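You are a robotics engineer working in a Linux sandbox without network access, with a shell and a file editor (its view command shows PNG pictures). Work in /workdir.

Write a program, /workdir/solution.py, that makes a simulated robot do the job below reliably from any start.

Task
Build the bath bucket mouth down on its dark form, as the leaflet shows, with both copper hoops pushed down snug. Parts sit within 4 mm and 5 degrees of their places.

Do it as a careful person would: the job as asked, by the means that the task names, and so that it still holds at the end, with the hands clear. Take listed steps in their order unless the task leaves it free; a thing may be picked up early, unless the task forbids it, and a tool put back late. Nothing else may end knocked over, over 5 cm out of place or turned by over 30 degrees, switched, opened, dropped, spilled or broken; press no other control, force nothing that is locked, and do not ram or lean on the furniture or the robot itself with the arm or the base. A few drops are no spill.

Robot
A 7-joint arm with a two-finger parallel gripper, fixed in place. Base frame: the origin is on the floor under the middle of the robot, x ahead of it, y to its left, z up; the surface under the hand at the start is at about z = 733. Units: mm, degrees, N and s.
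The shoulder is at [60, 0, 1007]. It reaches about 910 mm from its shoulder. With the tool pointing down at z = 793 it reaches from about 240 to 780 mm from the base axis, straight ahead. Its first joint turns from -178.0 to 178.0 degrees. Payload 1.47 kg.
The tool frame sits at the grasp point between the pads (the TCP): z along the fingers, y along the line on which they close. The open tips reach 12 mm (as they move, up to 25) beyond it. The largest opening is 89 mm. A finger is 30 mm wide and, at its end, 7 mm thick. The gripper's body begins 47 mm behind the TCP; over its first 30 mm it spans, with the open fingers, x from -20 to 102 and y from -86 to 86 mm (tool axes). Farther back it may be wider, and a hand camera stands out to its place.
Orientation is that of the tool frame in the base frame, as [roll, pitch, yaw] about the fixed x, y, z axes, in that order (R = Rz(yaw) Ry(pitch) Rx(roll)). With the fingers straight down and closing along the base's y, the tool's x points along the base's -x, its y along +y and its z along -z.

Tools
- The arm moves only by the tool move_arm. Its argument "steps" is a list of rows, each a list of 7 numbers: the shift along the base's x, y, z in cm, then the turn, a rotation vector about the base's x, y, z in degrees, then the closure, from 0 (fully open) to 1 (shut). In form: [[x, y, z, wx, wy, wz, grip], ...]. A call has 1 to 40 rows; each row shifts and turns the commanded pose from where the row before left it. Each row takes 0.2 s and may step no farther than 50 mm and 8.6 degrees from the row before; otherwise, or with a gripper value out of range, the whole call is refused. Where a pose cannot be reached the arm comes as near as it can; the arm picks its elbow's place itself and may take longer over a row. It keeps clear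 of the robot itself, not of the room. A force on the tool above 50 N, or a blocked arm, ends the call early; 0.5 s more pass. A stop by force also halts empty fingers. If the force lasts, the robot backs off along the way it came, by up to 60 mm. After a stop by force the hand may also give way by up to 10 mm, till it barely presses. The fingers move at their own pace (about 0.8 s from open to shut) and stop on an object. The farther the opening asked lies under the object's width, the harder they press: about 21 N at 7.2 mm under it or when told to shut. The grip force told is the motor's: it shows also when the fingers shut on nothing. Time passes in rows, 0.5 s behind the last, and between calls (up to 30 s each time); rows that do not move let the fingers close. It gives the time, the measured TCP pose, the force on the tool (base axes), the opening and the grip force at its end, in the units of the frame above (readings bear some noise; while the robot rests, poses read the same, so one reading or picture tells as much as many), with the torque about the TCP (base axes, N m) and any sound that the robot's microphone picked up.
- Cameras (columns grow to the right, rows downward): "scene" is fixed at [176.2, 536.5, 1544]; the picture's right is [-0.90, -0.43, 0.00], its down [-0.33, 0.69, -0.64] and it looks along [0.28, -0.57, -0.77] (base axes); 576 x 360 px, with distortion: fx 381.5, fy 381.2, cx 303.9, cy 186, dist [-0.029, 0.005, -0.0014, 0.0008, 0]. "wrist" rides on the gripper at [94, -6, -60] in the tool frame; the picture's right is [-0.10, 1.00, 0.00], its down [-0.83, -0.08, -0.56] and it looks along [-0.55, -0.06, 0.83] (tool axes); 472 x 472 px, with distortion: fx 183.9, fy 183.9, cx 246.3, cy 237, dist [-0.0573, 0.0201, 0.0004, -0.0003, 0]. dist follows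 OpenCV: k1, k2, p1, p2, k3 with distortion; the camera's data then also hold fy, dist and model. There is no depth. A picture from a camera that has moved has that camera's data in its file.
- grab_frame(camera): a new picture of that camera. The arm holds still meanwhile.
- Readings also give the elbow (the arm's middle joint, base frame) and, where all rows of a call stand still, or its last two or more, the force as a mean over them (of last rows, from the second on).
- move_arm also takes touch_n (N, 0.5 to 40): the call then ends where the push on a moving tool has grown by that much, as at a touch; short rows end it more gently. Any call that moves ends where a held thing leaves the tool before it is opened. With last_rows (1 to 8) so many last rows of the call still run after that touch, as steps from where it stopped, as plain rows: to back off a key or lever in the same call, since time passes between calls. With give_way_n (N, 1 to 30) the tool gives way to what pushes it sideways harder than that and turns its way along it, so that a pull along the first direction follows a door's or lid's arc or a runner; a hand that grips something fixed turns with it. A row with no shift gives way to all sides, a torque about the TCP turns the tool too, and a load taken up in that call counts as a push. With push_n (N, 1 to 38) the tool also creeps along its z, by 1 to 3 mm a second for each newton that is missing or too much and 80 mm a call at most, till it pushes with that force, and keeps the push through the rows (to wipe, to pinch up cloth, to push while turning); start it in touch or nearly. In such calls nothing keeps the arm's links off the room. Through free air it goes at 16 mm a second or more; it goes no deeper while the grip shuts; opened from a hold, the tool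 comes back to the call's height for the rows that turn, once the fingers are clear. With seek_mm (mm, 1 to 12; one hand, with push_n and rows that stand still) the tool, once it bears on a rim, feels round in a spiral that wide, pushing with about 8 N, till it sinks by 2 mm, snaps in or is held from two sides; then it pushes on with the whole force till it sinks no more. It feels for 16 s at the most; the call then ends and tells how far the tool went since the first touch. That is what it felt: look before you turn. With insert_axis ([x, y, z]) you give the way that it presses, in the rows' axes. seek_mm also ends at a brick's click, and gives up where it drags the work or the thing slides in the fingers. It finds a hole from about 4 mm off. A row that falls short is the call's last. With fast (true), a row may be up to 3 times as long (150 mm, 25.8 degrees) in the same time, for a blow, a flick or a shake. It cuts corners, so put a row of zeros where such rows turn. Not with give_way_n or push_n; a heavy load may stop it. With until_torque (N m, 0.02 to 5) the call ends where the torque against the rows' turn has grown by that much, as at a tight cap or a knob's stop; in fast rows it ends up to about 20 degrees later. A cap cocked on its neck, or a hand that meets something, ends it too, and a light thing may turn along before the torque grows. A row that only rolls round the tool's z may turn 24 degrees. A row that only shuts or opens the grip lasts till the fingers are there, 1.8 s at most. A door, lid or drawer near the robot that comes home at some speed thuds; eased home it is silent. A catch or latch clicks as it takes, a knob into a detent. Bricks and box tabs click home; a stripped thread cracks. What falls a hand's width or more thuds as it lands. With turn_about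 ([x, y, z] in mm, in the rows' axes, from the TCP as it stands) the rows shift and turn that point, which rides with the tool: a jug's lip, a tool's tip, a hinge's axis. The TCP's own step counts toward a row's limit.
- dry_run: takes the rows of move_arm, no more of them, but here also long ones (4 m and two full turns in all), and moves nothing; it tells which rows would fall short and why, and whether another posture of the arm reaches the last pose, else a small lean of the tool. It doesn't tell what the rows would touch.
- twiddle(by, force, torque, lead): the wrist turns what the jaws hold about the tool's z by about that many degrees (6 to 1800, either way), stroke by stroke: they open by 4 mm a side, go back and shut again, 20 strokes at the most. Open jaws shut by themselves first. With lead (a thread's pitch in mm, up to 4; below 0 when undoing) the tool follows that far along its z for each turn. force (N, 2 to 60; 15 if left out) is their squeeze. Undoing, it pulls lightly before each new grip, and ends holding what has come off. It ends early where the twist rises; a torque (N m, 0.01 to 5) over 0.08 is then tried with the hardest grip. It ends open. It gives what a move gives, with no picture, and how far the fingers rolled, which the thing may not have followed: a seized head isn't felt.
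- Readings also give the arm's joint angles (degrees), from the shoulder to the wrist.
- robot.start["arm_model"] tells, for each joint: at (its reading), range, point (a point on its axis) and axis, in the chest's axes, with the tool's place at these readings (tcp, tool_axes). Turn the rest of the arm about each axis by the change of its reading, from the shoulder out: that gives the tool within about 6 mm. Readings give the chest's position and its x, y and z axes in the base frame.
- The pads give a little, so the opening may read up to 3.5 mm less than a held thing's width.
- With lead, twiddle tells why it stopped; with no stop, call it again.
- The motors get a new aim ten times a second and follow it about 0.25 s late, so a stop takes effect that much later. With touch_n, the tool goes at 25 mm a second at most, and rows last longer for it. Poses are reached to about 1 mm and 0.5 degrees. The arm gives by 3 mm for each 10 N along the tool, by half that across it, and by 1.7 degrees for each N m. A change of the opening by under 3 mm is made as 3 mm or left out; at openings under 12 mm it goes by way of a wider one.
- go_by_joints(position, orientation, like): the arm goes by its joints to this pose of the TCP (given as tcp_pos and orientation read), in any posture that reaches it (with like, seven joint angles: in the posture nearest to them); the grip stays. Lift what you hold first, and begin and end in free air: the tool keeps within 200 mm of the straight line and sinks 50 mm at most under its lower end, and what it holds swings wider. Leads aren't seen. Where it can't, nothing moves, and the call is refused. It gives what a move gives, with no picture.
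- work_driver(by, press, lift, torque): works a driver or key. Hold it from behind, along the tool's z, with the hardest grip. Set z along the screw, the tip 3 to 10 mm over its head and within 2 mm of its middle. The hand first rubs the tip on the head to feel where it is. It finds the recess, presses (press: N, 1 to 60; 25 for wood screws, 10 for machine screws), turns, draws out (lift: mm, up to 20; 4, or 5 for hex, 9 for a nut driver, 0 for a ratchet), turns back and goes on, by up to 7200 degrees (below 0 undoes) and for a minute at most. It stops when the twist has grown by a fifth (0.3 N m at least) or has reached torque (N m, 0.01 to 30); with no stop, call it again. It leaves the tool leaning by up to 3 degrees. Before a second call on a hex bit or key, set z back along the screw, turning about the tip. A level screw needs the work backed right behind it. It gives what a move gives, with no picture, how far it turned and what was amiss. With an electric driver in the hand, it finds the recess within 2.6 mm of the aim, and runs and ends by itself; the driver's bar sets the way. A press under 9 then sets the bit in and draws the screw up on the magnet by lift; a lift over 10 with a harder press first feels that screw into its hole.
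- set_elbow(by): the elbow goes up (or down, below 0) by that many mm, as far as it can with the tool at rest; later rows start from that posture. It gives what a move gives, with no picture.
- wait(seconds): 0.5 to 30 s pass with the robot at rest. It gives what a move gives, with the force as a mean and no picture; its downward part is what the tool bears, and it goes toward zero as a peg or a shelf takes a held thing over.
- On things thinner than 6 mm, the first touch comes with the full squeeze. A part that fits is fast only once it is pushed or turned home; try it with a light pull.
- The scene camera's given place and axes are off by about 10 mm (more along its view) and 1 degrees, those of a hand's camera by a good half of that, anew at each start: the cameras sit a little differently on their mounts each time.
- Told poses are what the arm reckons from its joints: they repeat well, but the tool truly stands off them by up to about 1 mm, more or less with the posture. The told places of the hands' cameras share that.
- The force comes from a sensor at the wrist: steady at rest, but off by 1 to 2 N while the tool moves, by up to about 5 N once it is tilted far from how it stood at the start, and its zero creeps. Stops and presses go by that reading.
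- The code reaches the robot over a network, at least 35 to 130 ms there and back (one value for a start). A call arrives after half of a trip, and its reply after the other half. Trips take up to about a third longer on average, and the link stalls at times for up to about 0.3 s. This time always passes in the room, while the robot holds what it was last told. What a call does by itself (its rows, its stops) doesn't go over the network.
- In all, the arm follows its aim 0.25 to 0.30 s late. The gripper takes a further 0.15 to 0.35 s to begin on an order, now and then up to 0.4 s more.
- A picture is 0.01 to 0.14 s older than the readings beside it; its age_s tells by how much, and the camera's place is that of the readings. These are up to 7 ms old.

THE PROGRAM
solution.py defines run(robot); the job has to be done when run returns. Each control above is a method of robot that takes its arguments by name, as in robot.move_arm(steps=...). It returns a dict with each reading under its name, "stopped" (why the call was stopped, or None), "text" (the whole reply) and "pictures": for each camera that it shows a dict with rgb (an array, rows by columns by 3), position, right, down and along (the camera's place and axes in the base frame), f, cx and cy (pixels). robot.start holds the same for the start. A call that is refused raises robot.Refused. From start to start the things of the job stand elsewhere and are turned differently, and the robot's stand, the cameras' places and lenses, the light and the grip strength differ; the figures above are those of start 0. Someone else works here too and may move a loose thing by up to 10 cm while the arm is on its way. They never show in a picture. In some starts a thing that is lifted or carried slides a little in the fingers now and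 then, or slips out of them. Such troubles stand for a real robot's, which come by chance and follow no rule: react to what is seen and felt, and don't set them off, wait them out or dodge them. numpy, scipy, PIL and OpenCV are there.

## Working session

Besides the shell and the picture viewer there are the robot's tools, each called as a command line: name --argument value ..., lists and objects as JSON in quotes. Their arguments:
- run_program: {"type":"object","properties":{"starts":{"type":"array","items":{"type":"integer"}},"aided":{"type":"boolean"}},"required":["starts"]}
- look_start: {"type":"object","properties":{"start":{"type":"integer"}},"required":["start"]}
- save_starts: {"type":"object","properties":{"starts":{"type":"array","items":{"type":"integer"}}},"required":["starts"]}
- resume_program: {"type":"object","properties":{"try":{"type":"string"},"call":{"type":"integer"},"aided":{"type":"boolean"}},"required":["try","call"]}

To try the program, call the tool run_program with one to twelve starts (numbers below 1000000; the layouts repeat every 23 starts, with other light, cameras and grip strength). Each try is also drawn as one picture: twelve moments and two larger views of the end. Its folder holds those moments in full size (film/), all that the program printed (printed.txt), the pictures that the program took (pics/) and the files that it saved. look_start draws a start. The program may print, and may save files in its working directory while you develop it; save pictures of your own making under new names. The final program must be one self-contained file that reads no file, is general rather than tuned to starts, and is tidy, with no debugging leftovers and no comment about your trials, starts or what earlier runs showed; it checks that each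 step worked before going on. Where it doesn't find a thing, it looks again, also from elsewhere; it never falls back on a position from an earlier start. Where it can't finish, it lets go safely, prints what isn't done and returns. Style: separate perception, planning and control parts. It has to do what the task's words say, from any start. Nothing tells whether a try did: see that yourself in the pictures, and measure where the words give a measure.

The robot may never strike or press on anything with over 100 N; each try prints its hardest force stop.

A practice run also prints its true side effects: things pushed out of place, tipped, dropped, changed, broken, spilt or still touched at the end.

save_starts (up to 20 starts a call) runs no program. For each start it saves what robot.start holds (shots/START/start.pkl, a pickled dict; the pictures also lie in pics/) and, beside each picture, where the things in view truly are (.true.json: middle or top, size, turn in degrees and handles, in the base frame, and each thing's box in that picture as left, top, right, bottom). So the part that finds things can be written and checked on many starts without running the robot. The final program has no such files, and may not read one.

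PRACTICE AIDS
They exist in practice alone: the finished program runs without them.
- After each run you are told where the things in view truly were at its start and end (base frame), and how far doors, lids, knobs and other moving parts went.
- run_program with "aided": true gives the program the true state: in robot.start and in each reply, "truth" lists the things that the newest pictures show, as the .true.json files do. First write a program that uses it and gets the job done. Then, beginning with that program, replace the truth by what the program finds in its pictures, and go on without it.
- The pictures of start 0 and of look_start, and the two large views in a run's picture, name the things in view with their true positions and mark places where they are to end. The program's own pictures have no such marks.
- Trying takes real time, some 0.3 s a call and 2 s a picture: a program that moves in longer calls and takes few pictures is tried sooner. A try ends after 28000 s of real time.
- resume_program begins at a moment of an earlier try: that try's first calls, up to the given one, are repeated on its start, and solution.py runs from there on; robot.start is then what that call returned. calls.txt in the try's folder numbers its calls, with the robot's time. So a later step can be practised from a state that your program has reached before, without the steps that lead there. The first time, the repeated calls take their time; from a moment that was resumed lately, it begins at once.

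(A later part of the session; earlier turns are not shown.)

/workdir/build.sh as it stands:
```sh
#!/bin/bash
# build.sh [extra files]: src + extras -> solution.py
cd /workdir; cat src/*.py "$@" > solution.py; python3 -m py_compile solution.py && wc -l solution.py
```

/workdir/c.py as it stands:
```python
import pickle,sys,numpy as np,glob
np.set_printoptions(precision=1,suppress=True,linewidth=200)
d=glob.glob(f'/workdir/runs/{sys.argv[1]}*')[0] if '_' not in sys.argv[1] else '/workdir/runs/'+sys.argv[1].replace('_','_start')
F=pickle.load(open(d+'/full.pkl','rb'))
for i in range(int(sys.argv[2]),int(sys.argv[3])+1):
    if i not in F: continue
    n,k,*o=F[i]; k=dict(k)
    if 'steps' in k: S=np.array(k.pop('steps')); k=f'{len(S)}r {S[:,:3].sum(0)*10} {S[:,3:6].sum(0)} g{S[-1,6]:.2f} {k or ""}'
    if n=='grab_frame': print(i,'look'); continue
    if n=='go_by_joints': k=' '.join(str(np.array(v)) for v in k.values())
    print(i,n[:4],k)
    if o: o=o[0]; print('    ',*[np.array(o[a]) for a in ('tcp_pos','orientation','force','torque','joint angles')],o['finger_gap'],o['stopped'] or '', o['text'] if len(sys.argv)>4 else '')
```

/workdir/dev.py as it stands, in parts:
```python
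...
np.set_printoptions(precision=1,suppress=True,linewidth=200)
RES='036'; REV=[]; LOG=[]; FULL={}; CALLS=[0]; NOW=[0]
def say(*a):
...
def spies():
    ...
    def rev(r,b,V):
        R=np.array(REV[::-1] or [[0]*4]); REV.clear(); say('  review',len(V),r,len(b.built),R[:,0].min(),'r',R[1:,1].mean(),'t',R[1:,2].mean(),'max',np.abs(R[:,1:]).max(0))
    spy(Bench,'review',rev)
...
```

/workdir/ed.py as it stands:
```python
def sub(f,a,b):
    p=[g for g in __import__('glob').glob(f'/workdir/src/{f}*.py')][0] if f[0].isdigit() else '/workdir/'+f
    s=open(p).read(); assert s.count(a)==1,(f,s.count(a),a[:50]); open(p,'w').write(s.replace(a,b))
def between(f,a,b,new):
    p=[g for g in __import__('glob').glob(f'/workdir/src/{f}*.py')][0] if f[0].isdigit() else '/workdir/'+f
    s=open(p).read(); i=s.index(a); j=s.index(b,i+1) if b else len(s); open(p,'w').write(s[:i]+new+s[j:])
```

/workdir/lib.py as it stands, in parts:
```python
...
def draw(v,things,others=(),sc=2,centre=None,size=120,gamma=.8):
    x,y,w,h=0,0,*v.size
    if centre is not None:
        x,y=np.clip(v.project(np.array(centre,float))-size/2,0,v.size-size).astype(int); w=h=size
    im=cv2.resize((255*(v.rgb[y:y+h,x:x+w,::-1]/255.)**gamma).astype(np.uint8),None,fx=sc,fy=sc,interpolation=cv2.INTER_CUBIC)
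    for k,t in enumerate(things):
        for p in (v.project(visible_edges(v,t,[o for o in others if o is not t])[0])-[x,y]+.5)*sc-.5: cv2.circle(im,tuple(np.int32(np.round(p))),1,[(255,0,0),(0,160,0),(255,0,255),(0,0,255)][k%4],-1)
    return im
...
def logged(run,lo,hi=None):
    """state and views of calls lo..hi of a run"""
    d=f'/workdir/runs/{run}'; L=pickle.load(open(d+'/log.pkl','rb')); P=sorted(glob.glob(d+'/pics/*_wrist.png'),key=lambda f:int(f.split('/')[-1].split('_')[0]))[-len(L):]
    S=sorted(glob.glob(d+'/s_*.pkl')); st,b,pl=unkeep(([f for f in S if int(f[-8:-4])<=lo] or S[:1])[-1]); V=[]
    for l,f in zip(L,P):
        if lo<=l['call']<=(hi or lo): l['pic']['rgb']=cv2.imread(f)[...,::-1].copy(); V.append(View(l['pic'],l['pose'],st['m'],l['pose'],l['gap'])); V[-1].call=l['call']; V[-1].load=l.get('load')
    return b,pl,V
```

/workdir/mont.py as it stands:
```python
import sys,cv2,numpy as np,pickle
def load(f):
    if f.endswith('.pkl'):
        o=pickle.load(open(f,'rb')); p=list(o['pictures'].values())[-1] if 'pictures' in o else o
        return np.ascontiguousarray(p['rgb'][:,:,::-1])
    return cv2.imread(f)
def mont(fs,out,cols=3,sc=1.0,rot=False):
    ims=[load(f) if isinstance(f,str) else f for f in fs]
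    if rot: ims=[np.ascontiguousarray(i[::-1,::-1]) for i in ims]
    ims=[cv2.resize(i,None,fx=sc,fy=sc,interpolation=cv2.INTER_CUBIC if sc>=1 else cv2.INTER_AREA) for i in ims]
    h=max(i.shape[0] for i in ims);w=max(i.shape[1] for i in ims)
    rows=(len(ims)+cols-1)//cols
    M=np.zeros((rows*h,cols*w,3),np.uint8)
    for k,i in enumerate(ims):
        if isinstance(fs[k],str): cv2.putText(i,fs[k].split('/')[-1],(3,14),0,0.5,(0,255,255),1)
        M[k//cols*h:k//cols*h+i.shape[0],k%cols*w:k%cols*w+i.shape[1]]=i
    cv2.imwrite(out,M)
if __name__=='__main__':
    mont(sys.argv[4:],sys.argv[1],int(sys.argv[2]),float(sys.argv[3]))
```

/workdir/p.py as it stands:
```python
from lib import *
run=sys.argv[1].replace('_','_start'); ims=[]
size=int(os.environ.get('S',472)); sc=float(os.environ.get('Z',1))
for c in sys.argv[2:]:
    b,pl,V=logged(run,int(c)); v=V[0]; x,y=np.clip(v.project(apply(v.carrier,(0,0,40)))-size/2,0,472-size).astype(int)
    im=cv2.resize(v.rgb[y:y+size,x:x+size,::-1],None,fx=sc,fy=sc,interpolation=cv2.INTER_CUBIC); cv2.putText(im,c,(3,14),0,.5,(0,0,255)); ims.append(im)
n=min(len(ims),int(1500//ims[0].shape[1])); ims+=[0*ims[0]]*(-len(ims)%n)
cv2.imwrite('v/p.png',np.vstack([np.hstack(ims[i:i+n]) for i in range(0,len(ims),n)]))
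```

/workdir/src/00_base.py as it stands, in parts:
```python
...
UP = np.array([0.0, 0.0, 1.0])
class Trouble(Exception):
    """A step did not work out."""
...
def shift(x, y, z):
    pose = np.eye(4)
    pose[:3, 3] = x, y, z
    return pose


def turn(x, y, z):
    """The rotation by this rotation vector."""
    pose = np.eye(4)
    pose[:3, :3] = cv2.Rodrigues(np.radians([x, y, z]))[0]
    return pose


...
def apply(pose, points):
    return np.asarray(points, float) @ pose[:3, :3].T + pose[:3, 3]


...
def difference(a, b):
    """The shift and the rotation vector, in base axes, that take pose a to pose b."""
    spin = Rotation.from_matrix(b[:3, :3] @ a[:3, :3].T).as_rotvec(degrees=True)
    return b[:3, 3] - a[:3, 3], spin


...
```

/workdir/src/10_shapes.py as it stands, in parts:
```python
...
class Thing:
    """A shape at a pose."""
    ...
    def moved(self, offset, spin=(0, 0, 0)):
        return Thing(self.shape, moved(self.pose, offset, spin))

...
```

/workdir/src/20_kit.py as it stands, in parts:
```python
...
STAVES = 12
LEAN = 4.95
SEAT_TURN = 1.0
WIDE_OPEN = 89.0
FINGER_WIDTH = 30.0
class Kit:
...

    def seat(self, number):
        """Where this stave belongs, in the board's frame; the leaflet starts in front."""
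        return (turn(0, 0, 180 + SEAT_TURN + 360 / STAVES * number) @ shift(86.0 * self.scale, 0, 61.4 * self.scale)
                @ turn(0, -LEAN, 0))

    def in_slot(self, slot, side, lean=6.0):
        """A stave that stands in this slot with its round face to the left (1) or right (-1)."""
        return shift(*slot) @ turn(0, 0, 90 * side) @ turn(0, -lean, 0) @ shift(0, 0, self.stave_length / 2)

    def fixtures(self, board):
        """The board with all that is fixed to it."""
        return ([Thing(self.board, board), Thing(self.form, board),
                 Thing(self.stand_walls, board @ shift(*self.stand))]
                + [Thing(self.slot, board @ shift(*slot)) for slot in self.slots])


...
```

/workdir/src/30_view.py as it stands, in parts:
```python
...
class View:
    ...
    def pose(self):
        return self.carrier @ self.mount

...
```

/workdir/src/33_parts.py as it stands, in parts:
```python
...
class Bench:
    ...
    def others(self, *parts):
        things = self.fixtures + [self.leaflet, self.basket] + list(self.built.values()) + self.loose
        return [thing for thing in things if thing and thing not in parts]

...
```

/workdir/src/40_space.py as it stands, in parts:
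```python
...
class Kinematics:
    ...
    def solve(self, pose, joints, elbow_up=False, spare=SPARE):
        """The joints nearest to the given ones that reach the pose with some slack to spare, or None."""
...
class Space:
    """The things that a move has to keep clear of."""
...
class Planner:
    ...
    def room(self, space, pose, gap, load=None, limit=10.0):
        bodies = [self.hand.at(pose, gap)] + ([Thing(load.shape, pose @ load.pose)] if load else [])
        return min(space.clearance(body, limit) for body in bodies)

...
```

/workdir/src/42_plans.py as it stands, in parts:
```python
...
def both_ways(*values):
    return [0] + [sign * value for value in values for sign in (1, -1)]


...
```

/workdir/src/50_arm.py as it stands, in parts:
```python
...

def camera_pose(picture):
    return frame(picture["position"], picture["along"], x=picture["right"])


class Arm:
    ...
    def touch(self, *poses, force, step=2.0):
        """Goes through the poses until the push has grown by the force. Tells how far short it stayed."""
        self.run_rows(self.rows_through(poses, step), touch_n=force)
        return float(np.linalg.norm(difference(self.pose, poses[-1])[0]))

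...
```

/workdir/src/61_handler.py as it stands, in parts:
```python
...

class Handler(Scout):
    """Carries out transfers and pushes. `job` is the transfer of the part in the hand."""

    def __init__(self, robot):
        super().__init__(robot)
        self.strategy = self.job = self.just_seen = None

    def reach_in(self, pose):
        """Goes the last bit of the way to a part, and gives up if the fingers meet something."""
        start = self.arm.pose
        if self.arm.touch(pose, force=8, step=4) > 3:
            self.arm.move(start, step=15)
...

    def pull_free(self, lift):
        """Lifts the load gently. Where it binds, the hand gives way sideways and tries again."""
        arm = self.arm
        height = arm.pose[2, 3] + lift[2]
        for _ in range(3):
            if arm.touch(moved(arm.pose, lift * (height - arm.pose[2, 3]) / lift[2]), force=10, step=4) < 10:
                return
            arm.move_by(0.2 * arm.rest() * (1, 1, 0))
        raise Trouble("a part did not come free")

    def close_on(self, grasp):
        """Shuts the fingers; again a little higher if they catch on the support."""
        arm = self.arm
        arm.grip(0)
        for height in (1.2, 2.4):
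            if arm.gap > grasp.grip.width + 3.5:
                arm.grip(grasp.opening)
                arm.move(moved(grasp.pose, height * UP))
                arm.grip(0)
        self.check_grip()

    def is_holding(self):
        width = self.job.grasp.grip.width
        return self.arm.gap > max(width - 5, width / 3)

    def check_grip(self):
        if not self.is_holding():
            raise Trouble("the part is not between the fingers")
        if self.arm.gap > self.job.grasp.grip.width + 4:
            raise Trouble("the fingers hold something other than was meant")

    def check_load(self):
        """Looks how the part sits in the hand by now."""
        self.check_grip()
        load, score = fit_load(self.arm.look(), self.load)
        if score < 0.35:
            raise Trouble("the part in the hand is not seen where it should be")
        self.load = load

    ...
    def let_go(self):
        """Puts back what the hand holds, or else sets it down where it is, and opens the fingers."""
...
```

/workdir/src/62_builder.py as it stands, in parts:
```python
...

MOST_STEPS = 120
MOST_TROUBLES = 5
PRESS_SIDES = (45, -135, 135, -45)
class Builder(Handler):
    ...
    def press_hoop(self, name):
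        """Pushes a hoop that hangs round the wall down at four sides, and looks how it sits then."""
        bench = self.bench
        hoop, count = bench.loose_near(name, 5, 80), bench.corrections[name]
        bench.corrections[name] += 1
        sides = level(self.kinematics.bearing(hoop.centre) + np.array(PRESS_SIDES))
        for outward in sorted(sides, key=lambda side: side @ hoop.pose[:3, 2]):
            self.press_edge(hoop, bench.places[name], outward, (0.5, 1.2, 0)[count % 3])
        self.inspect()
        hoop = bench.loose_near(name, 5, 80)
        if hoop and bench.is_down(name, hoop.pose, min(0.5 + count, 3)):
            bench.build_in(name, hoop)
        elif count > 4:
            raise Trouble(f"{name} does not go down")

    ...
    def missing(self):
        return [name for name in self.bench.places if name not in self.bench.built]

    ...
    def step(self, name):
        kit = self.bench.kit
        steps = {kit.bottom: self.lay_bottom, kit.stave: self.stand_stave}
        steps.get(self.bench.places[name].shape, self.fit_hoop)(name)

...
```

```bash
cd /workdir && python c.py 036_44 917 922 | cut -c1-130;  python c.py 036_44 948 951 t | cut -c1-330; python c.py 036_44 959 960 | cut -c1-130; python c.py 036_44 968 970 | cut -c1-130; S=240 Z=1.5 python p.py 036_44 926 929 932 935 938 941 983 986 2>&1 | tail -1; grep -n grab runs/036_start44/calls.txt | sed -n '/^92[0-9]/,$p' | cut -c1-30 | head -8
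```

```text
917 move 2r [-0.3 -0.4 -4. ] [ 0.2  0.1 -0. ] g1.00 
     [302.7 383.5 892.3] [-179.6   -2.1  106.5] [-0.2  0.  -0.8] [-0.1  0.   0. ] [ 46.3   1.7  10.7 128.3   2.1  49.  -50.9] 3.2 
918 move 2r [-0.6  1.3  0.1] [-0.2 -0.5 -0.1] g1.00 
     [301.9 385.9 892.4] [-180.    -1.4  106.3] [ 0.2 -0.3 -0.9] [-0.1 -0.1 -0.1] [ 46.6   2.   11.  127.9   0.9  49.2 -49.3] 3.2 
919 move 6r [  0.2  -1.1 -11. ] [0.3 0.1 0.2] g1.00 {'touch_n': 4}
     [301.3 384.7 882.3] [179.8  -1.7 106.5] [-0.7  0.2  1.1] [-0.1 -0.1  0. ] [ 46.5   2.6  11.  129.2   0.9  47.  -49.6] 2.8  
920 move 3r [ 2.4  0.6 -0.9] [-0.7  2.6 -0. ] g1.00 {'touch_n': 4}
     [304.1 385.  881.8] [-177.6   -1.7  106.4] [-0.3  0.2 -0.2] [-0.1  0.   0. ] [ 45.9   4.2  10.7 126.8   2.7  49.8 -51.7] 2.8 
921 move 2r [0. 0. 0.] [0. 0. 0.] g0.80 
     [304.3 384.7 880.9] [-177.3   -1.9  106.4] [-0.6  0.1  0.2] [-0.  -0.1  0. ] [ 45.8   4.3  10.7 126.8   3.1  49.8 -52. ] 16.8
922 move 5r [ 1.6 -0.6 30. ] [0. 0. 0.] g0.80 
     [305.9 384.4 911.2] [-177.4   -1.9  106.4] [-0.5  0.1  0.1] [-0.1 -0.1  0. ] [ 45.4   1.8  10.7 124.4   3.4  54.7 -52.3] 16.8
948 move 2r [ 0.6 -0.1 -0.2] [-0.1  0.4  0.1] g1.00 
     [289.2 398.2 884.2] [-179.6   -0.1 -173.8] [-0.5  0.2  0.2] [-0.1 -0.1  0. ] [  52.3    4.4    8.   126.2   -1.    49.8 -125.3] 0.0  time_s: 1375.8
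tcp_pos: [289.2, 398.2, 884.2]
orientation: [-179.6, -0.1, -173.8]
force: [-0.5, 0.2, 0.2]
torque: [-0.05, -0.08, 0.01]
finger_gap: 0.0
grip_force: 19.7
joint angles: [52.3, 4.4, 8.0, 126.2, -1.0, 49.8, -125.3]
elbow: [99.9, 63.0, 1294.9]
joints allow a turn about the tool's z of: [300.0, -50.0]
chest position: [-0.1, 0.0, 1007.0]
chest axes: [[1.0, 0.0, 0.0], [0.0, 1.0, 0.0], [0.0, 0.0, 1.0]]
949 move 12r [-1.1 -0.5 -8.3] [ 0.4 -0.1  0.1] g1.00 {'touch_n': 3}
     [287.8 398.  876.2] [ 179.9   -0.1 -173.8] [-0.8  0.1  0.4] [-0.  -0.1  0. ] [  52.2    4.7    8.1  127.4   -0.7   47.9 -125.5] 0.0 stopped in row 12: the force on the tool changed by as much as was asked; the commanded pose now lies on the row's line, as far along as the tool got time_s: 1379.0
tcp_pos: [287.8, 398.0, 876.2]
orientation: [179.9, -0.1, -173.8]
force: [-0.8, 0.1, 0.4]
torque: [-0.04, -0.11, 0.0]
finger_gap: 0.0
grip_force: 22.2
joint angles: [52.2, 4.7, 8.1, 127.4, -0.7, 47.9, -125.5]
elbow: [101.1, 65.1, 1294.9]
joints allow a turn about the tool's z of: [300.0, -50.0]
chest position: [-0.1, 0.0, 1007.0]
chest axes: [[1.0, 0.0, 0.0], [0.0, 1.0, 0.0], [0.0, 0.0, 1.0]]
stopped in row 12: the force on the tool changed by as much as was asked; the commanded pose now lies on the row's line, as far along as the tool got
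950 move 19r [ -1.2  -0.4 -18.1] [-0.1 -0.1  0.1] g1.00 {'touch_n': 25}
     [287.5 398.2 875.7] [ 179.8    0.3 -173.9] [-0.9 -0.6  2.3] [-0.1 -0.1 -0. ] [  52.1    4.6    8.3  127.7   -1.1   47.3 -124.9] 0.0 stopped in row 16: the force on the tool changed by as much as was asked; the commanded pose now lies on the row's line, as far along as the tool got time_s: 1382.6
tcp_pos: [287.5, 398.2, 875.7]
orientation: [179.8, 0.3, -173.9]
force: [-0.9, -0.6, 2.3]
torque: [-0.11, -0.05, -0.01]
finger_gap: 0.0
grip_force: 19.9
joint angles: [52.1, 4.6, 8.3, 127.7, -1.1, 47.3, -124.9]
elbow: [99.9, 63.9, 1295.1]
joints allow a turn about the tool's z of: [300.0, -50.0]
chest position: [-0.1, -0.1, 1007.0]
chest axes: [[1.0, 0.0, 0.0], [0.0, 1.0, 0.0001], [0.0, -0.0001, 1.0]]
stopped in row 16: the force on the tool changed by as much as was asked; the commanded pose now lies on the row's line, as far along as the tool got
951 move 2r [-5.  -0.5  8. ] [0. 0. 0.] g1.00 
     [281.9 397.4 882.6] [-180.     0.1 -173.4] [-0.1  0.4 -0.1] [-0.1 -0.   0. ] [  52.2    3.6    8.7  127.6   -0.8   48.8 -125.2] 0.0  time_s: 1383.7
tcp_pos: [281.9, 397.4, 882.6]
orientation: [-180.0, 0.1, -173.4]
force: [-0.1, 0.4, -0.1]
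torque: [-0.09, -0.01, 0.01]
finger_gap: 0.0
grip_force: 20.5
joint angles: [52.2, 3.6, 8.7, 127.6, -0.8, 48.8, -125.2]
elbow: [97.0, 60.1, 1296.0]
joints allow a turn about the tool's z of: [300.0, -50.0]
chest position: [-0.1, 0.0, 1007.0]
chest axes: [[1.0, 0.0, 0.0], [0.0, 1.0, 0.0], [0.0, 0.0, 1.0]]
959 move 12r [ 0.  -0.4 -8. ] [0.1 0.3 0.1] g1.00 {'touch_n': 3}
     [398.4 310.3 875.9] [179.8   0.  -83.8] [-0.4  0.   0.4] [-0. -0.  0.] [ 39.    4.9   3.5 127.1  -0.3  48.2 126.6] 0.0 stoppe
960 move 18r [ -0.1  -2.2 -17.8] [ 0.  -0.2  0.1] g1.00 {'touch_n': 25}
     [398.9 310.2 875.6] [-179.6    0.5  -83.3] [-0.4 -0.4  0.9] [-0.  -0.1  0. ] [ 38.8   4.5   3.7 127.8  -0.1  47.1 125.9] 0.0 
968 move 2r [ 0.6 -0.3 -0.8] [-0.3  0.1 -0.3] g1.00 
     [375.9 508.4 869.1] [180.    0.   96.3] [-0.2  0.3  0. ] [-0.1 -0.   0. ] [ 56.4  30.    2.1  92.6  -1.2  57.4 -37.4] 0.0  
969 move 11r [ 0.2  0.6 -7.6] [-0.  0.  0.] g1.00 {'touch_n': 3}
     [376.7 509.  861.6] [180.    0.   96.3] [-0.5  0.1  0. ] [-0.1 -0.1  0. ] [ 56.4  30.7   2.1  92.7  -1.3  56.5 -37.4] 0.0  
970 move 2r [-0.5  5.   8. ] [0. 0. 0.] g1.00 
     [375.6 513.8 869.3] [180.    0.   96.3] [-0.4 -0.1 -0.1] [ 0.  -0.1  0. ] [ 56.6  30.9   2.3  91.1  -1.4  58.  -37. ] 0.0  
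925:925 1335.7 s grab_frame
928:928 1338.8 s grab_frame
931:931 1341.6 s grab_frame
934:934 1344.4 s grab_frame
937:937 1347.2 s grab_frame
940:940 1350.3 s grab_frame
982:982 1437.8 s grab_frame
985:985 1440.9 s grab_frame
```

View /workdir/v/p.png

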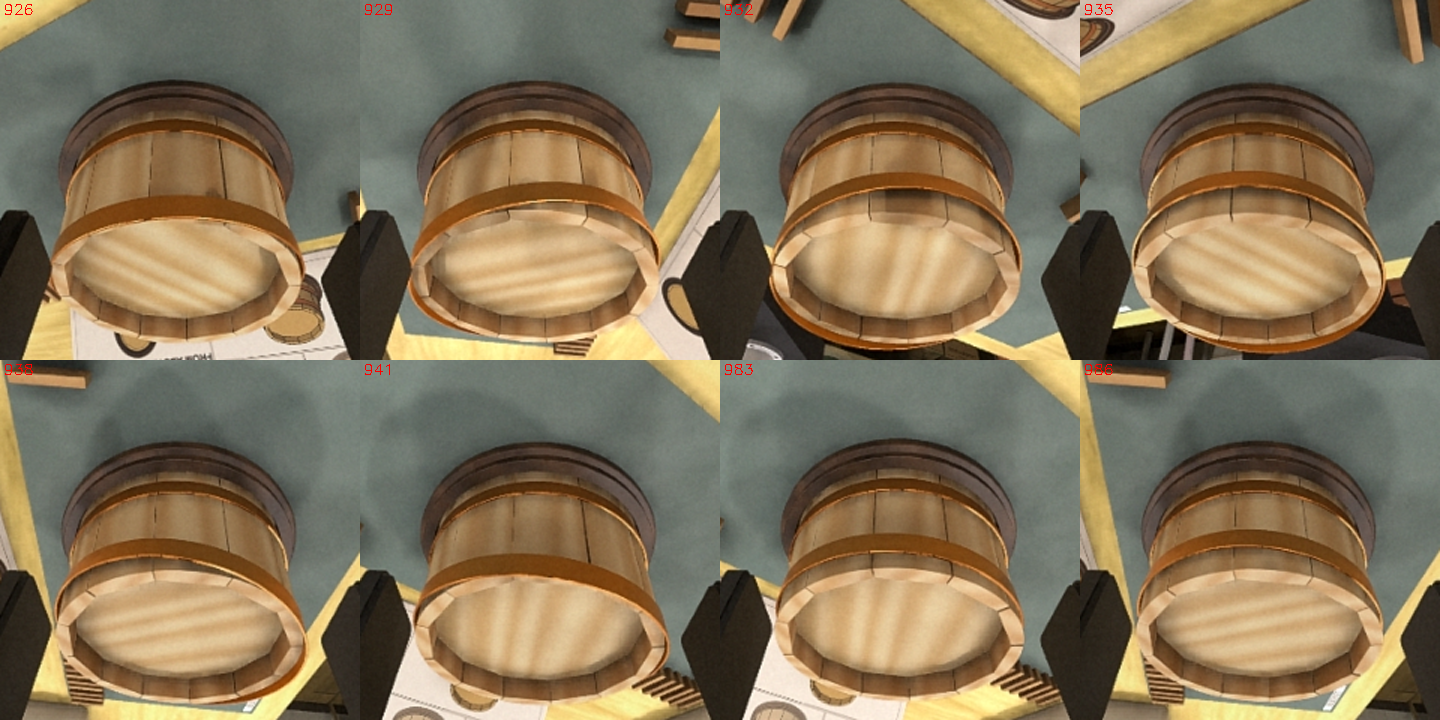

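```bash
cd /workdir && cat > e9.py <<'E'
from ed import *
between('61',"    def pull_free(self","    def close_on",'''    def pull_free(self, lift):
        """Lifts the load gently. A stave that is stuck upright is rocked ever farther until it comes."""
        arm, start, part = self.arm, self.arm.pose, self.job.part
        stands = part.shape is self.bench.kit.stave and abs(part.pose[2, 2]) > 0.9
        for lean in both_ways(12, 24, 36) if stands else both_ways(3):
            if lean:
                self.rock(start @ turn(0, lean, 0))
            if arm.touch(moved(arm.pose, lift), force=np.clip(10 + arm.force[2], 4, 10), step=4) < 10:
                if lean:
                    self.check_load()
                return
        self.rock(start)
        raise Trouble("a part did not come free")

    def rock(self, attitude):
        """Turns the hand into an attitude about the load's far end, keeping up a light pull."""
        arm, space = self.arm, Space(self.bench.others())
        way = [arm.pose] + between(arm.pose, attitude, np.inf, 4)
        for before, after in zip(way, way[1:]):
            spin, lever = difference(before, after)[1], -1.5 * arm.pose[:3, :3] @ self.load.centre
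            goal = moved(arm.pose, apply(turn(*spin), lever) - lever + GIVE * (arm.force + 7 * UP), spin)
            if self.planner.room(space, goal, arm.gap) < 3 or self.kinematics.solve(goal, arm.joints) is None:
                return
            arm.touch(goal, force=8, step=4)
            self.check_grip()

''')
sub('50','''def camera_pose(picture):''','''def camera_pose(picture):''')
sub('61','''class Handler(Scout):''','''class Handler(Scout):''')
sub('61','''=======


class Handler''','''=======

# How far the downward hand gives for each newton on it.
GIVE = np.array([0.15, 0.15, 0.3])


class Handler''')
sub('50',"touch_n=force)","touch_n=float(force))")
sub('20',"SEAT_TURN = 1.0\n","SEAT_SHIFT = 2.3\n")
between('20',"    def seat(self","    def in_slot",'''    def seat(self, number):
        """Where this stave is stood, in the board's frame; the leaflet starts in front.

        It stands a little aside on its face of the form. That brakes the first hoop, which draws it to the middle.
        """
        s = self.scale
        return turn(0, 0, 180 + 360 / STAVES * number) @ shift(86.0 * s, SEAT_SHIFT, 61.4 * s) @ turn(0, -LEAN, 0)

''')
sub('62',"min(0.5 + count, 3)","min(count - 0.9, 3)")
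E
python e9.py; cat > x1.py <<'E'
def main(w):
    for i in range(2):
        try: w.step(w.missing()[0])
        except Trouble as t: print(t); w.let_go(); break
E
./build.sh dev.py x1.py; sed -n 238,243p runs/036_start42/calls.txt | cut -c1-60
```

```text
2369 solution.py
238 336.0 s grab_frame
239 338.1 s go_by_joints
240 339.1 s move_arm
241 339.3 s grab_frame
242 342.0 s move_arm
243 345.2 s go_by_joints
```

resume_program --try "036_start42" --call 240

```text
start 42: the program ran to its end; ended at 483 s after 117 calls; force stops 0; side effects: none; picture: runs/037_start42/film.png
truly, at the start (base frame, mm): bucket bottom middle [397.0, 188.0, 821.0], turned -175.0 degrees; bucket stave middle [565.0, 116.0, 793.0], turned 94.0 degrees; bucket stave middle [571.0, 158.0, 793.0], turned 94.0 degrees; bucket stave middle [568.0, 197.0, 793.0], turned 94.0 degrees; bucket stave middle [585.0, 264.0, 794.0], turned 94.0 degrees; bucket stave middle [658.0, 239.0, 737.0], turned -47.0 degrees; bucket stave middle [520.0, 320.0, 793.0], turned 150.0 degrees; bucket stave middle [415.0, -210.0, 746.0], turned 132.0 degrees; bucket stave middle [602.0, -260.0, 793.0], turned -86.0 degrees; bucket stave middle [605.0, -300.0, 793.0], turned -86.0 degrees; bucket stave middle [608.0, -340.0, 793.0], turned -86.0 degrees; bucket stave middle [611.0, -379.0, 793.0], turned -86.0 degrees; bucket stave middle [614.0, -419.0, 793.0], turned -86.0 degrees; large copper hoop middle [378.0, 254.0, 749.0], turned -88.0 degrees; small copper hoop middle [446.0, -372.0, 749.0], turned -163.0 degrees; bucket form middle [477.0, -59.0, 785.0], turned -86.0 degrees
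truly, at the end (base frame, mm): bucket bottom middle [478.0, -60.0, 835.0], turned 153.0 degrees; bucket stave middle [404.0, -113.0, 805.0], turned -146.0 degrees; bucket stave middle [387.0, -68.0, 805.0], turned -176.0 degrees; bucket stave middle [521.0, 320.0, 793.0], turned 151.0 degrees; bucket stave middle [415.0, -210.0, 746.0], turned 132.0 degrees; bucket stave middle [602.0, -260.0, 793.0], turned -86.0 degrees; bucket stave middle [605.0, -299.0, 793.0], turned -86.0 degrees; bucket stave middle [608.0, -339.0, 793.0], turned -86.0 degrees; bucket stave middle [611.0, -379.0, 793.0], turned -86.0 degrees; bucket stave middle [613.0, -419.0, 793.0], turned -86.0 degrees; large copper hoop middle [378.0, 254.0, 749.0], turned -88.0 degrees; small copper hoop middle [446.0, -372.0, 749.0], turned -163.0 degrees; bucket form middle [477.0, -59.0, 785.0], turned -86.0 degrees; bucket work board middle [457.0, -61.0, 751.0], turned -86.0 degrees; bath bucket leaflet middle [756.0, -55.0, 865.0], turned -83.0 degrees
resumed 036_start42/s_0241.pkl
```

```bash
cd /workdir && grep -v "touch 8" runs/037_start42/trace.txt | cut -c1-110; python - <<'E'
import pickle,numpy as np
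np.set_printoptions(precision=1,suppress=True,linewidth=200)
F=pickle.load(open('/workdir/runs/037_start42/full.pkl','rb'))
for i in range(253,330):
    if i in F and F[i][0]=='move_arm': o=F[i][2]; print(i,*[np.array(o[a]) for a in ('tcp_pos','force')],o['orientation'][1],o['torque'][1],o['finger_gap'],'S' if o['stopped'] else '')
E
```

```text
 242     0 STEP stave 1
 242     0  pick [132 315  53] h-132 x0.0 z1.0 c0 -> [-90  -2  64] h-0 x0.1 z1.0
 248   349   seen 0.69 [-0.2 -1.  -0.1] [0.5 0.2 0.1] [132 314  53] h-19 x0.0 z1.0
 253   356   touch 10.0 35.61 [-0.6 -0.2  0.6] stopped in row 3: the force on
 258   362   touch 6.6 35.51 [0.  0.1 0.1] stopped in row 3: the force on
 266   370   touch 5.7 35.7 [-1.3 -0.5 -2.2] stopped in row 2: the force on
 277   382   touch 6.3 35.6 [-0.8 -1.2 -0.7] stopped in row 3: the force on
 290   395   touch 4.7 35.7 [-1.2 -0.4 -2.2] stopped in row 3: the force on
 306   412   touch 6.2 35.5 [ 0.6 -0.5 -0.8] stopped in row 3: the force on
 321   429   touch 5.6 1.62 [-0.1 -0.6  0.2] 
 322   429   load 0.52 [ 0.  -7.7 -0.1] [-1.8 -0.1  0. ]
 322   429  picked True 10.8 10.8 [-0.1 -0.6  0.2]
 326   436   load 0.71 [-0.  -0.1 -0.3] [-0.3 -0.1 -0. ]
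 328   439   load 0.82 [0.  0.  0.2] [ 0.1 -0.2 -0.1]
 331   444   touch 5 4.99 [ 0.  -0.4  0.9] stopped in row 10: the force o
 334   447 STEP stave 2
 334   447  pick [110 249  53] h-95 x0.1 z1.0 c0 -> [-77 -47  64] h30 x0.1 z1.0
 341   455   seen 0.81 [-0.5  0.  -0.1] [ 0.4 -0.8 -0.4] [110 249  52] h-91 x0.1 z1.0
 346   464  picked True 10.8 10.8 [ 0.  -0.5  0.2]
 350   472   load 0.74 [-0.2 -0.5  0. ] [ 0.4 -0.1 -0.2]
 352   475   load 0.5 [ 0.1 -0.4  0.2] [0.  0.1 0. ]
 355   480   touch 5 2.61 [ 0.  -0.3  0.6] stopped in row 10: the force o
253 [585.3 263.6 857.7] [-0.6 -0.2  0.6] 0.4 0.11 10.8 S
254 [581.3 263.4 857.9] [ 2.8  1.4 -3. ] -2.7 0.03 10.8 
255 [577.2 262.6 858.4] [ 4.1  1.5 -4.8] -5.7 -0.03 10.8 
256 [573.1 262.8 858.8] [ 3.9  0.8 -3.2] -8.9 0.01 10.8 
257 [569.  262.5 858.8] [ 4.5  0.5 -3.4] -11.9 -0.05 10.8 
258 [568.2 262.4 859.3] [0.  0.1 0.1] -11.8 0.14 10.8 S
259 [572.5 263.1 860. ] [ 0.7 -0.9 -4.8] -8.4 0.06 10.8 
260 [578.3 263.6 861. ] [-1.7 -1.6 -6.4] -4.6 0.14 10.8 
261 [583.6 263.9 861.5] [-0.8 -0.9 -7.4] -1.4 0.11 10.8 
262 [589.2 264.4 861.9] [-1.6 -1.  -7.7] 2.0 0.13 10.8 
263 [594.9 264.5 861.6] [-1.6 -0.6 -6.1] 5.4 0.1 10.8 
264 [600.1 264.3 861.3] [-1.   0.5 -6. ] 8.9 -0.03 10.8 
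265 [605.4 264.7 860.9] [-1.7 -0.3 -4.3] 12.4 0.09 10.8 
266 [605.2 264.8 861.2] [-1.3 -0.5 -2.2] 12.3 0.07 10.8 S
267 [600.  264.3 862. ] [ 0.8  1.  -3.2] 8.5 -0.11 10.8 
268 [593.6 263.8 863. ] [ 1.8  0.6 -6.4] 4.8 -0.25 10.8 
269 [588.3 264.  863.7] [ 1.  -0.3 -7. ] 1.6 -0.08 10.8 
270 [582.8 263.7 864.1] [-0.2 -0.5 -5.2] -2.2 0.07 10.8 
271 [577.  263.1 863.9] [ 1.  -0.1 -5.3] -6.0 -0.02 10.8 
272 [571.2 262.9 863.4] [ 2.6 -0.5 -6.3] -9.5 -0.13 10.8 
273 [565.4 262.3 862.8] [ 1.9 -0.9 -5.6] -13.0 -0.01 10.8 
274 [560.8 262.3 862.3] [ 1.  -0.8 -3.8] -16.5 0.09 10.8 
275 [555.3 261.8 861.1] [ 2.4 -0.7 -4.9] -20.3 -0.03 10.8 
276 [550.1 261.3 859.3] [ 1.2 -0.6 -3.7] -23.8 0.08 10.8 
277 [550.5 261.3 859.7] [-0.8 -1.2 -0.7] -23.7 0.18 10.8 S
278 [555.3 261.5 861.6] [ 0.9  0.3 -4.7] -20.0 0.07 10.8 
279 [561.  261.7 863.4] [ 0.2  0.1 -6.8] -16.3 0.14 10.8 
280 [566.9 262.4 865.1] [ 0.3 -0.3 -8.5] -12.6 0.11 10.8 
281 [573.1 262.8 866.6] [ 0.9 -0.1 -7.1] -8.9 -0.02 10.8 
282 [578.7 263.2 867.4] [ 0.  -0.9 -7. ] -5.2 0.06 10.8 
283 [585.3 263.9 867.9] [ 0.1 -0.4 -6. ] -1.5 0.02 10.8 
284 [590.9 263.4 868.2] [ 0.2  0.3 -5.9] 2.0 -0.06 10.8 
285 [597.4 264.  868. ] [-1.6  0.4 -5.5] 5.8 0.07 10.8 
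286 [603.  264.6 867.6] [-1.6  0.2 -5.7] 9.3 0.0 10.8 
287 [608.9 265.2 866.9] [-1.8 -0.2 -6.1] 13.0 0.01 10.8 
288 [614.3 265.2 866.1] [-2.1 -0.7 -5. ] 16.7 0.06 10.8 
289 [619.8 265.5 864.8] [-1.6 -0.1 -5.3] 20.4 -0.05 10.8 
290 [619.9 265.8 865.1] [-1.2 -0.4 -2.2] 20.4 0.0 10.8 S
291 [614.5 265.4 866.6] [ 0.9  0.6 -4.5] 16.6 -0.21 10.8 
292 [608.4 265.  868.3] [ 0.1  0.5 -5.6] 12.9 -0.09 10.8 
293 [602.  264.2 869.7] [-0.1  0.5 -5.7] 8.8 -0.1 10.8 
294 [596.  264.  870.7] [-0.2  0.4 -7.1] 5.3 -0.02 10.8 
295 [590.7 263.6 871.3] [ 0.5  0.4 -7.6] 1.9 -0.03 10.8 
296 [584.3 263.5 871.9] [ 0.4 -0.2 -5.6] -2.0 0.03 10.8 
297 [578.  262.9 871.5] [ 0.2 -0.1 -5.3] -5.8 0.07 10.8 
298 [572.  262.7 871.3] [ 1.1 -0.1 -5.7] -9.4 0.02 10.8 
299 [566.  261.9 870.7] [ 1.2 -0.5 -5.2] -13.2 0.07 10.8 
300 [560.  261.8 869.6] [ 0.1 -1.1 -5.2] -16.9 0.21 10.8 
301 [554.5 261.1 868.7] [ 1.9  0.2 -4.9] -20.7 0.06 10.8 
302 [549.5 260.3 866.9] [ 1.8  0.8 -4.7] -24.2 0.09 10.8 
303 [544.  260.6 865.5] [ 1.5 -0.2 -4.3] -28.1 0.11 10.8 
304 [538.9 260.3 863.2] [ 0.7 -0.7 -2.1] -31.8 0.13 10.8 
305 [533.5 259.7 860.6] [ 1.2  0.5 -3.8] -35.7 0.22 10.8 
306 [534.  259.5 861.1] [ 0.6 -0.5 -0.8] -35.5 0.08 10.8 S
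307 [539.1 259.8 863.9] [ 2.8 -0.1 -5.1] -31.7 -0.04 10.8 
308 [545.1 260.2 866.9] [ 2.   0.1 -7. ] -27.7 0.14 10.8 
309 [551.6 260.7 869.9] [ 1.6  0.1 -8.8] -23.5 0.16 10.8 
310 [557.8 261.3 872.3] [ 2.  -0.3 -8.7] -19.7 0.04 10.8 
311 [564.6 261.4 874.3] [ 0.6  0.1 -7.4] -15.7 0.1 10.8 
312 [571.3 261.8 876. ] [ 0.5 -0.8 -6.8] -11.8 0.08 10.8 
313 [577.2 262.4 877.2] [ 0.4 -0.4 -6.6] -8.0 -0.05 10.8 
314 [583.5 262.1 877.8] [-0.3  0.1 -7.2] -4.0 -0.03 10.8 
315 [590.3 263.1 878. ] [-0.1 -1.1 -5.1] 0.1 -0.03 10.8 
316 [596.2 263.2 878.2] [-0.2  0.2 -7.4] 4.0 -0.07 10.8 
317 [603.4 263.3 877.8] [-1.2 -0.4 -5.6] 8.1 -0.03 10.8 
318 [609.5 263.6 877.2] [-1.5 -0.4 -4.7] 12.1 0.1 10.8 
319 [615.8 264.4 876.2] [-0.9 -1.  -4.4] 15.9 0.02 10.8 
320 [621.9 264.7 875.3] [-1.9  0.  -4.4] 19.9 -0.01 10.8 
321 [622.  264.5 912.9] [-0.1 -0.6  0.2] 19.9 -0.03 10.8 
323 [622.4 265.1 972.6] [ 0.  -0.6  0.3] 14.2 -0.02 10.8 
325 [379.3 -74.8 902.9] [ 0.  -0.6  0.5] 1.9 -0.01 10.8 
327 [391.3 -73.3 883.1] [-0.1 -0.6  0.4] 2.1 -0.03 10.8 
329 [391.7 -73.3 882. ] [-0.3 -0.6  0.4] 2.1 -0.04 10.8 
```

```bash
cd /workdir && python - <<'E'
from ed import *
sub('61',"is rocked ever farther until it comes","is rocked to and fro until it comes")
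sub('61',"for lean in both_ways(12, 24, 36) if stands else both_ways(3):","for lean in both_ways(*[18] * 6) if stands else both_ways(3):")
E
for s in 41 43 44; do echo == $s; grep -B3 TROUBLE runs/036_start$s/trace.txt | grep -v '^--' | cut -c1-105; done
```

```text
== 41
 209   313  picked True 10.0 10.05 [-0.5 -0.5  0.2]
 210   315 STOP stopped in row 7: the held thing left the tool; the commanded pose is now the measured on
 210   315 SOUND None
 210   315 TROUBLE a move was stopped: stopped in row 7: the held thing left the tool; the commanded pose
 467   675   load 0.82 [-0.1 -0.1 -0.3] [ 0.1 -0.5 -0.3]
 472   684 STEP stave 9
 472   684  pick [103 238  48] h-82 x0.0 z1.0 c0 -> [41 73 60] h-119 x0.1 z1.0
 479   693 TROUBLE a part is not where it was
 596   875   seen 0.72 [ 0.6 -0.8 -0.2] [-0.   0.2  0.7] [  11 -191    5] h45 x-1.0 z0.0
 598   878   touch 8 1.05 [1.8 0.7 0. ] 
 601   884   touch 10 9.64 [ 1.8  0.7 -0.2] stopped in row 7: the held thi
 601   884 TROUBLE the part is not between the fingers
 782  1189   load 0.6 [-0.2 -0.9 -1.5] [ 0.6 -1.6  1.9]
 784  1192   load 0.65 [ 0.2 -0.   0.2] [ 0.5 -0.  -0.4]
 787  1196   touch 5 20.17 [ 3.1  1.5 -3.1] stopped in row 5: the force on
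 788  1197 TROUBLE the part is not between the fingers
== 43
 125   192  pick [  74 -123    6] h50 x1.0 z-0.0 c24 -> [ -60 -330   11] h90 x1.0 z0.0
 131   208   seen 0.83 [-0.3  0.1 -0.6] [ 0.1  0.1 -0.1] [  74 -123    5] h50 x1.0 z-0.0
 133   211   touch 8 6.43 [-2.6 -1.2  1.7] stopped in row 7: the force on
 134   213 TROUBLE the fingers met something on their way in
 199   288  pick [  74 -123    6] h50 x1.0 z-0.0 c22 -> [ -60 -330   11] h90 x1.0 z0.0
 205   326   seen 0.91 [-0.5  0.4 -0.6] [0.1 0.1 0.1] [  74 -123    5] h50 x1.0 z-0.0
 207   329   touch 8 3.39 [-3.2 -1.9  5.2] 
 208   331 TROUBLE the fingers met something on their way in
 602   949  pick [  64 -134    6] h50 x1.0 z-0.0 c15 -> [ 106 -246   30] h-90 x1.0 z0.0
 609   961   seen 0.89 [-0.5  0.4 -0.4] [ 0.   0.2 -0.4] [  64 -134    5] h50 x1.0 z-0.0
 611   965   touch 8 3.02 [-2.1 -2.   3. ] 
 612   966 TROUBLE the fingers met something on their way in
== 44
 335   469   load 0.54 [ 0.   0.9 -0.8] [ 0.3  0.  -0. ]
 341   477 STEP stave 10
 341   477  pick [  65 -267   49] h-1 x0.2 z1.0 c0 -> [-1 84 60] h-89 x0.1 z1.0
 348   487 TROUBLE a part is not where it was
 628   888   load 0.71 [ 1.1 -0.  -0.3] [ 0.  -1.  -0.1]
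 631   891   touch 5 22.59 [ 0.6 -0.3 -0.4] stopped in row 4: the force on
 633   892   load 0.68 [ 0.5 -0.  -0.2] [ 0.  -0.4  0.3]
 633   892 TROUBLE a stave's foot did not go into its groove
```

```bash
cd /workdir && awk '$1>=590 && $1<=760' runs/036_start44/trace.txt | grep -v band| cut -c1-105 | head -36; awk '$1>=765 && $1<=787' runs/036_start41/trace.txt | cut -c1-105; cat > x3.py <<'E'
from lib import *
ims=[]
for run,cs in (('036_start44',(628,633)),('036_start41',(784,))):
  for c in cs:
    b,pl,V=logged(run,c); v=V[0]; t=Thing(b.kit.stave,v.carrier@v.load)
    ims.append(draw(v,[t]+b.fixtures[3:],sc=2,centre=apply(t.pose,(0,0,-40)),size=230))
cv2.imwrite('v/p.png',np.hstack(ims))
E
python x3.py
```

```text
 591   853   load 0.61 [ 1.7 -0.  -0.1] [ 0.1 -0.6 -1.9]
 592   855   touch 4 1.07 [ 0.7  0.1 -1.6] 
 593   855   load 0.65 [-1.2 -0.   0.2] [-0.1  1.4 -0.1]
 596   859   touch 5 20.66 [ 0.4  0.  -0.5] stopped in row 5: the force on
 598   860   load 0.7 [-2.9 -0.1  1.5] [-0.2  2.6 -0.1]
 600   862   load 0.68 [-1.7 -0.1  1. ] [-0.   1.4 -0.2]
 603   865   touch 5 22.65 [ 1.  -0.1 -1. ] stopped in row 4: the force on
 605   867   load 0.67 [ 1.8  0.1 -0.8] [ 0.2 -1.5  0.1]
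 607   868   load 0.69 [-1.3 -0.2  0.4] [-0.   1.3 -0.3]
 610   872   touch 5 22.13 [ 0.6 -0.2 -0.4] stopped in row 4: the force on
 612   873   load 0.67 [-1.8  0.1  0.9] [0.1 1.7 0.1]
 614   875   load 0.69 [1.6 0.2 0. ] [ 0.1 -1.9 -0.2]
 617   878   touch 5 23.18 [ 0.5  0.1 -0.4] stopped in row 4: the force on
 619   880   load 0.68 [ 1.1  0.1 -0.8] [ 0.1 -0.7  0.2]
 621   881   load 0.72 [ 0.1 -0.2 -0.3] [-0.3  0.1 -0.5]
 624   885   touch 5 21.92 [ 0.6  0.1 -0.6] stopped in row 4: the force on
 626   886   load 0.71 [-1.7  0.1  0.8] [0.1 1.5 0.1]
 627   888   touch 4 1.38 [ 0.5  0.1 -1.6] 
 628   888   load 0.71 [ 1.1 -0.  -0.3] [ 0.  -1.  -0.1]
 631   891   touch 5 22.59 [ 0.6 -0.3 -0.4] stopped in row 4: the force on
 633   892   load 0.68 [ 0.5 -0.  -0.2] [ 0.  -0.4  0.3]
 633   892 TROUBLE a stave's foot did not go into its groove
 638   902   touch 5 2.66 [-1.6 -0.2  4. ] 
 686   954   board [0. 0. 0.] [0. 0. 0.]
 705   977   review 6 [] 12 0.63 r 0.06 t 0.05 max [0.6 1.2 0.3]
 705   977 survey 12 ['[-81 280   9] h161 x0.0 z1.0', '[ -60 -279    9] h-87 x-0.0 z1.0', '[ 103 -237   2
 705   977 STEP stave 12
 705   977  pick [ 103 -237   24] h-92 x-1.0 z0.0 c12 -> [ 102 -346   49] h90 x0.0 z1.0
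 727  1035   seen 0.79 [-0.8 -0.1 -0.1] [-0.1  0.4  0.2] [ 102 -236   24] h-92 x-1.0 z-0.0
 732  1045   touch 10 3.35 [-0.2  0.5  0.2] 
 732  1045  picked True 43.2 43.52 [-0.2  0.5  0.2]
 736  1051   load 0.65 [ 0.8 -0.  -0.3] [-0.1  0.1  5.2]
 738  1053   load 0.68 [-1.2 -0.2  0.4] [0.  1.2 0.1]
 740  1056   touch 5 20.71 [ 0.5  0.1 -0.8] stopped in row 6: the force on
 742  1057   load 0.76 [ 1.7 -1.2 -2.2] [-0.6 -0.8  0. ]
 744  1059   load 0.8 [-0.1 -0.4  0.3] [-0.3 -0.1 -0.1]
 771  1163   seen 0.86 [0.4 0.5 0. ] [-0.1  0.   0.2] [ 25 166  14] h-166 x0.9 z-0.0
 773  1167   touch 8 1.21 [ 0.5  0.6 -0.6] 
 776  1172  picked True 43.9 44.49 [ 0.4  0.5 -1.7]
 782  1189   load 0.6 [-0.2 -0.9 -1.5] [ 0.6 -1.6  1.9]
 784  1192   load 0.65 [ 0.2 -0.   0.2] [ 0.5 -0.  -0.4]
 787  1196   touch 5 20.17 [ 3.1  1.5 -3.1] stopped in row 5: the force on
```

View /workdir/v/p.png

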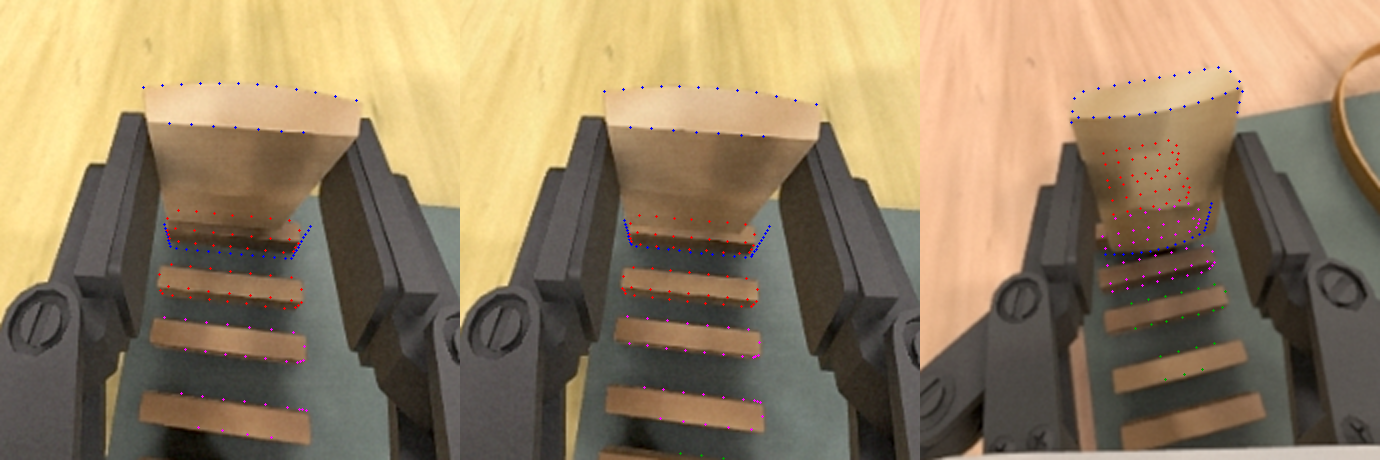

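```bash
cd /workdir && python - <<'E'
from ed import *
sub('62',"MOST_STEPS = 120\nMOST_TROUBLES = 5","MOST_STEPS = 150\nMOST_TROUBLES = 7")
sub('dev.py',"R=np.array(REV[::-1] or [[0]*4]);","R=np.array(REV[::-1]+[[1,0,0,0]]*2*(len(REV)<2));")
sub('dev.py',"RES='036'","RES='038'")
E
./build.sh dev.py; cat > h.sh <<'E'
#!/bin/bash
# h.sh RUN: hoop heights per start
for d in runs/$1_start*; do echo -n "${d#*start}"; sed -n '/STEP the large/,$p' $d/trace.txt | grep -v 'band 0.0' | tr -d '[]' | awk '/STEP/{printf " |%s%s",substr($4,1,1),substr($5,1,2)} /band/{printf " %s/%.0f",$6,sqrt($7*$7+$8*$8)} /touch 25/{printf " P"}'; echo; done
E
chmod +x h.sh
```

```text
2365 solution.py
```

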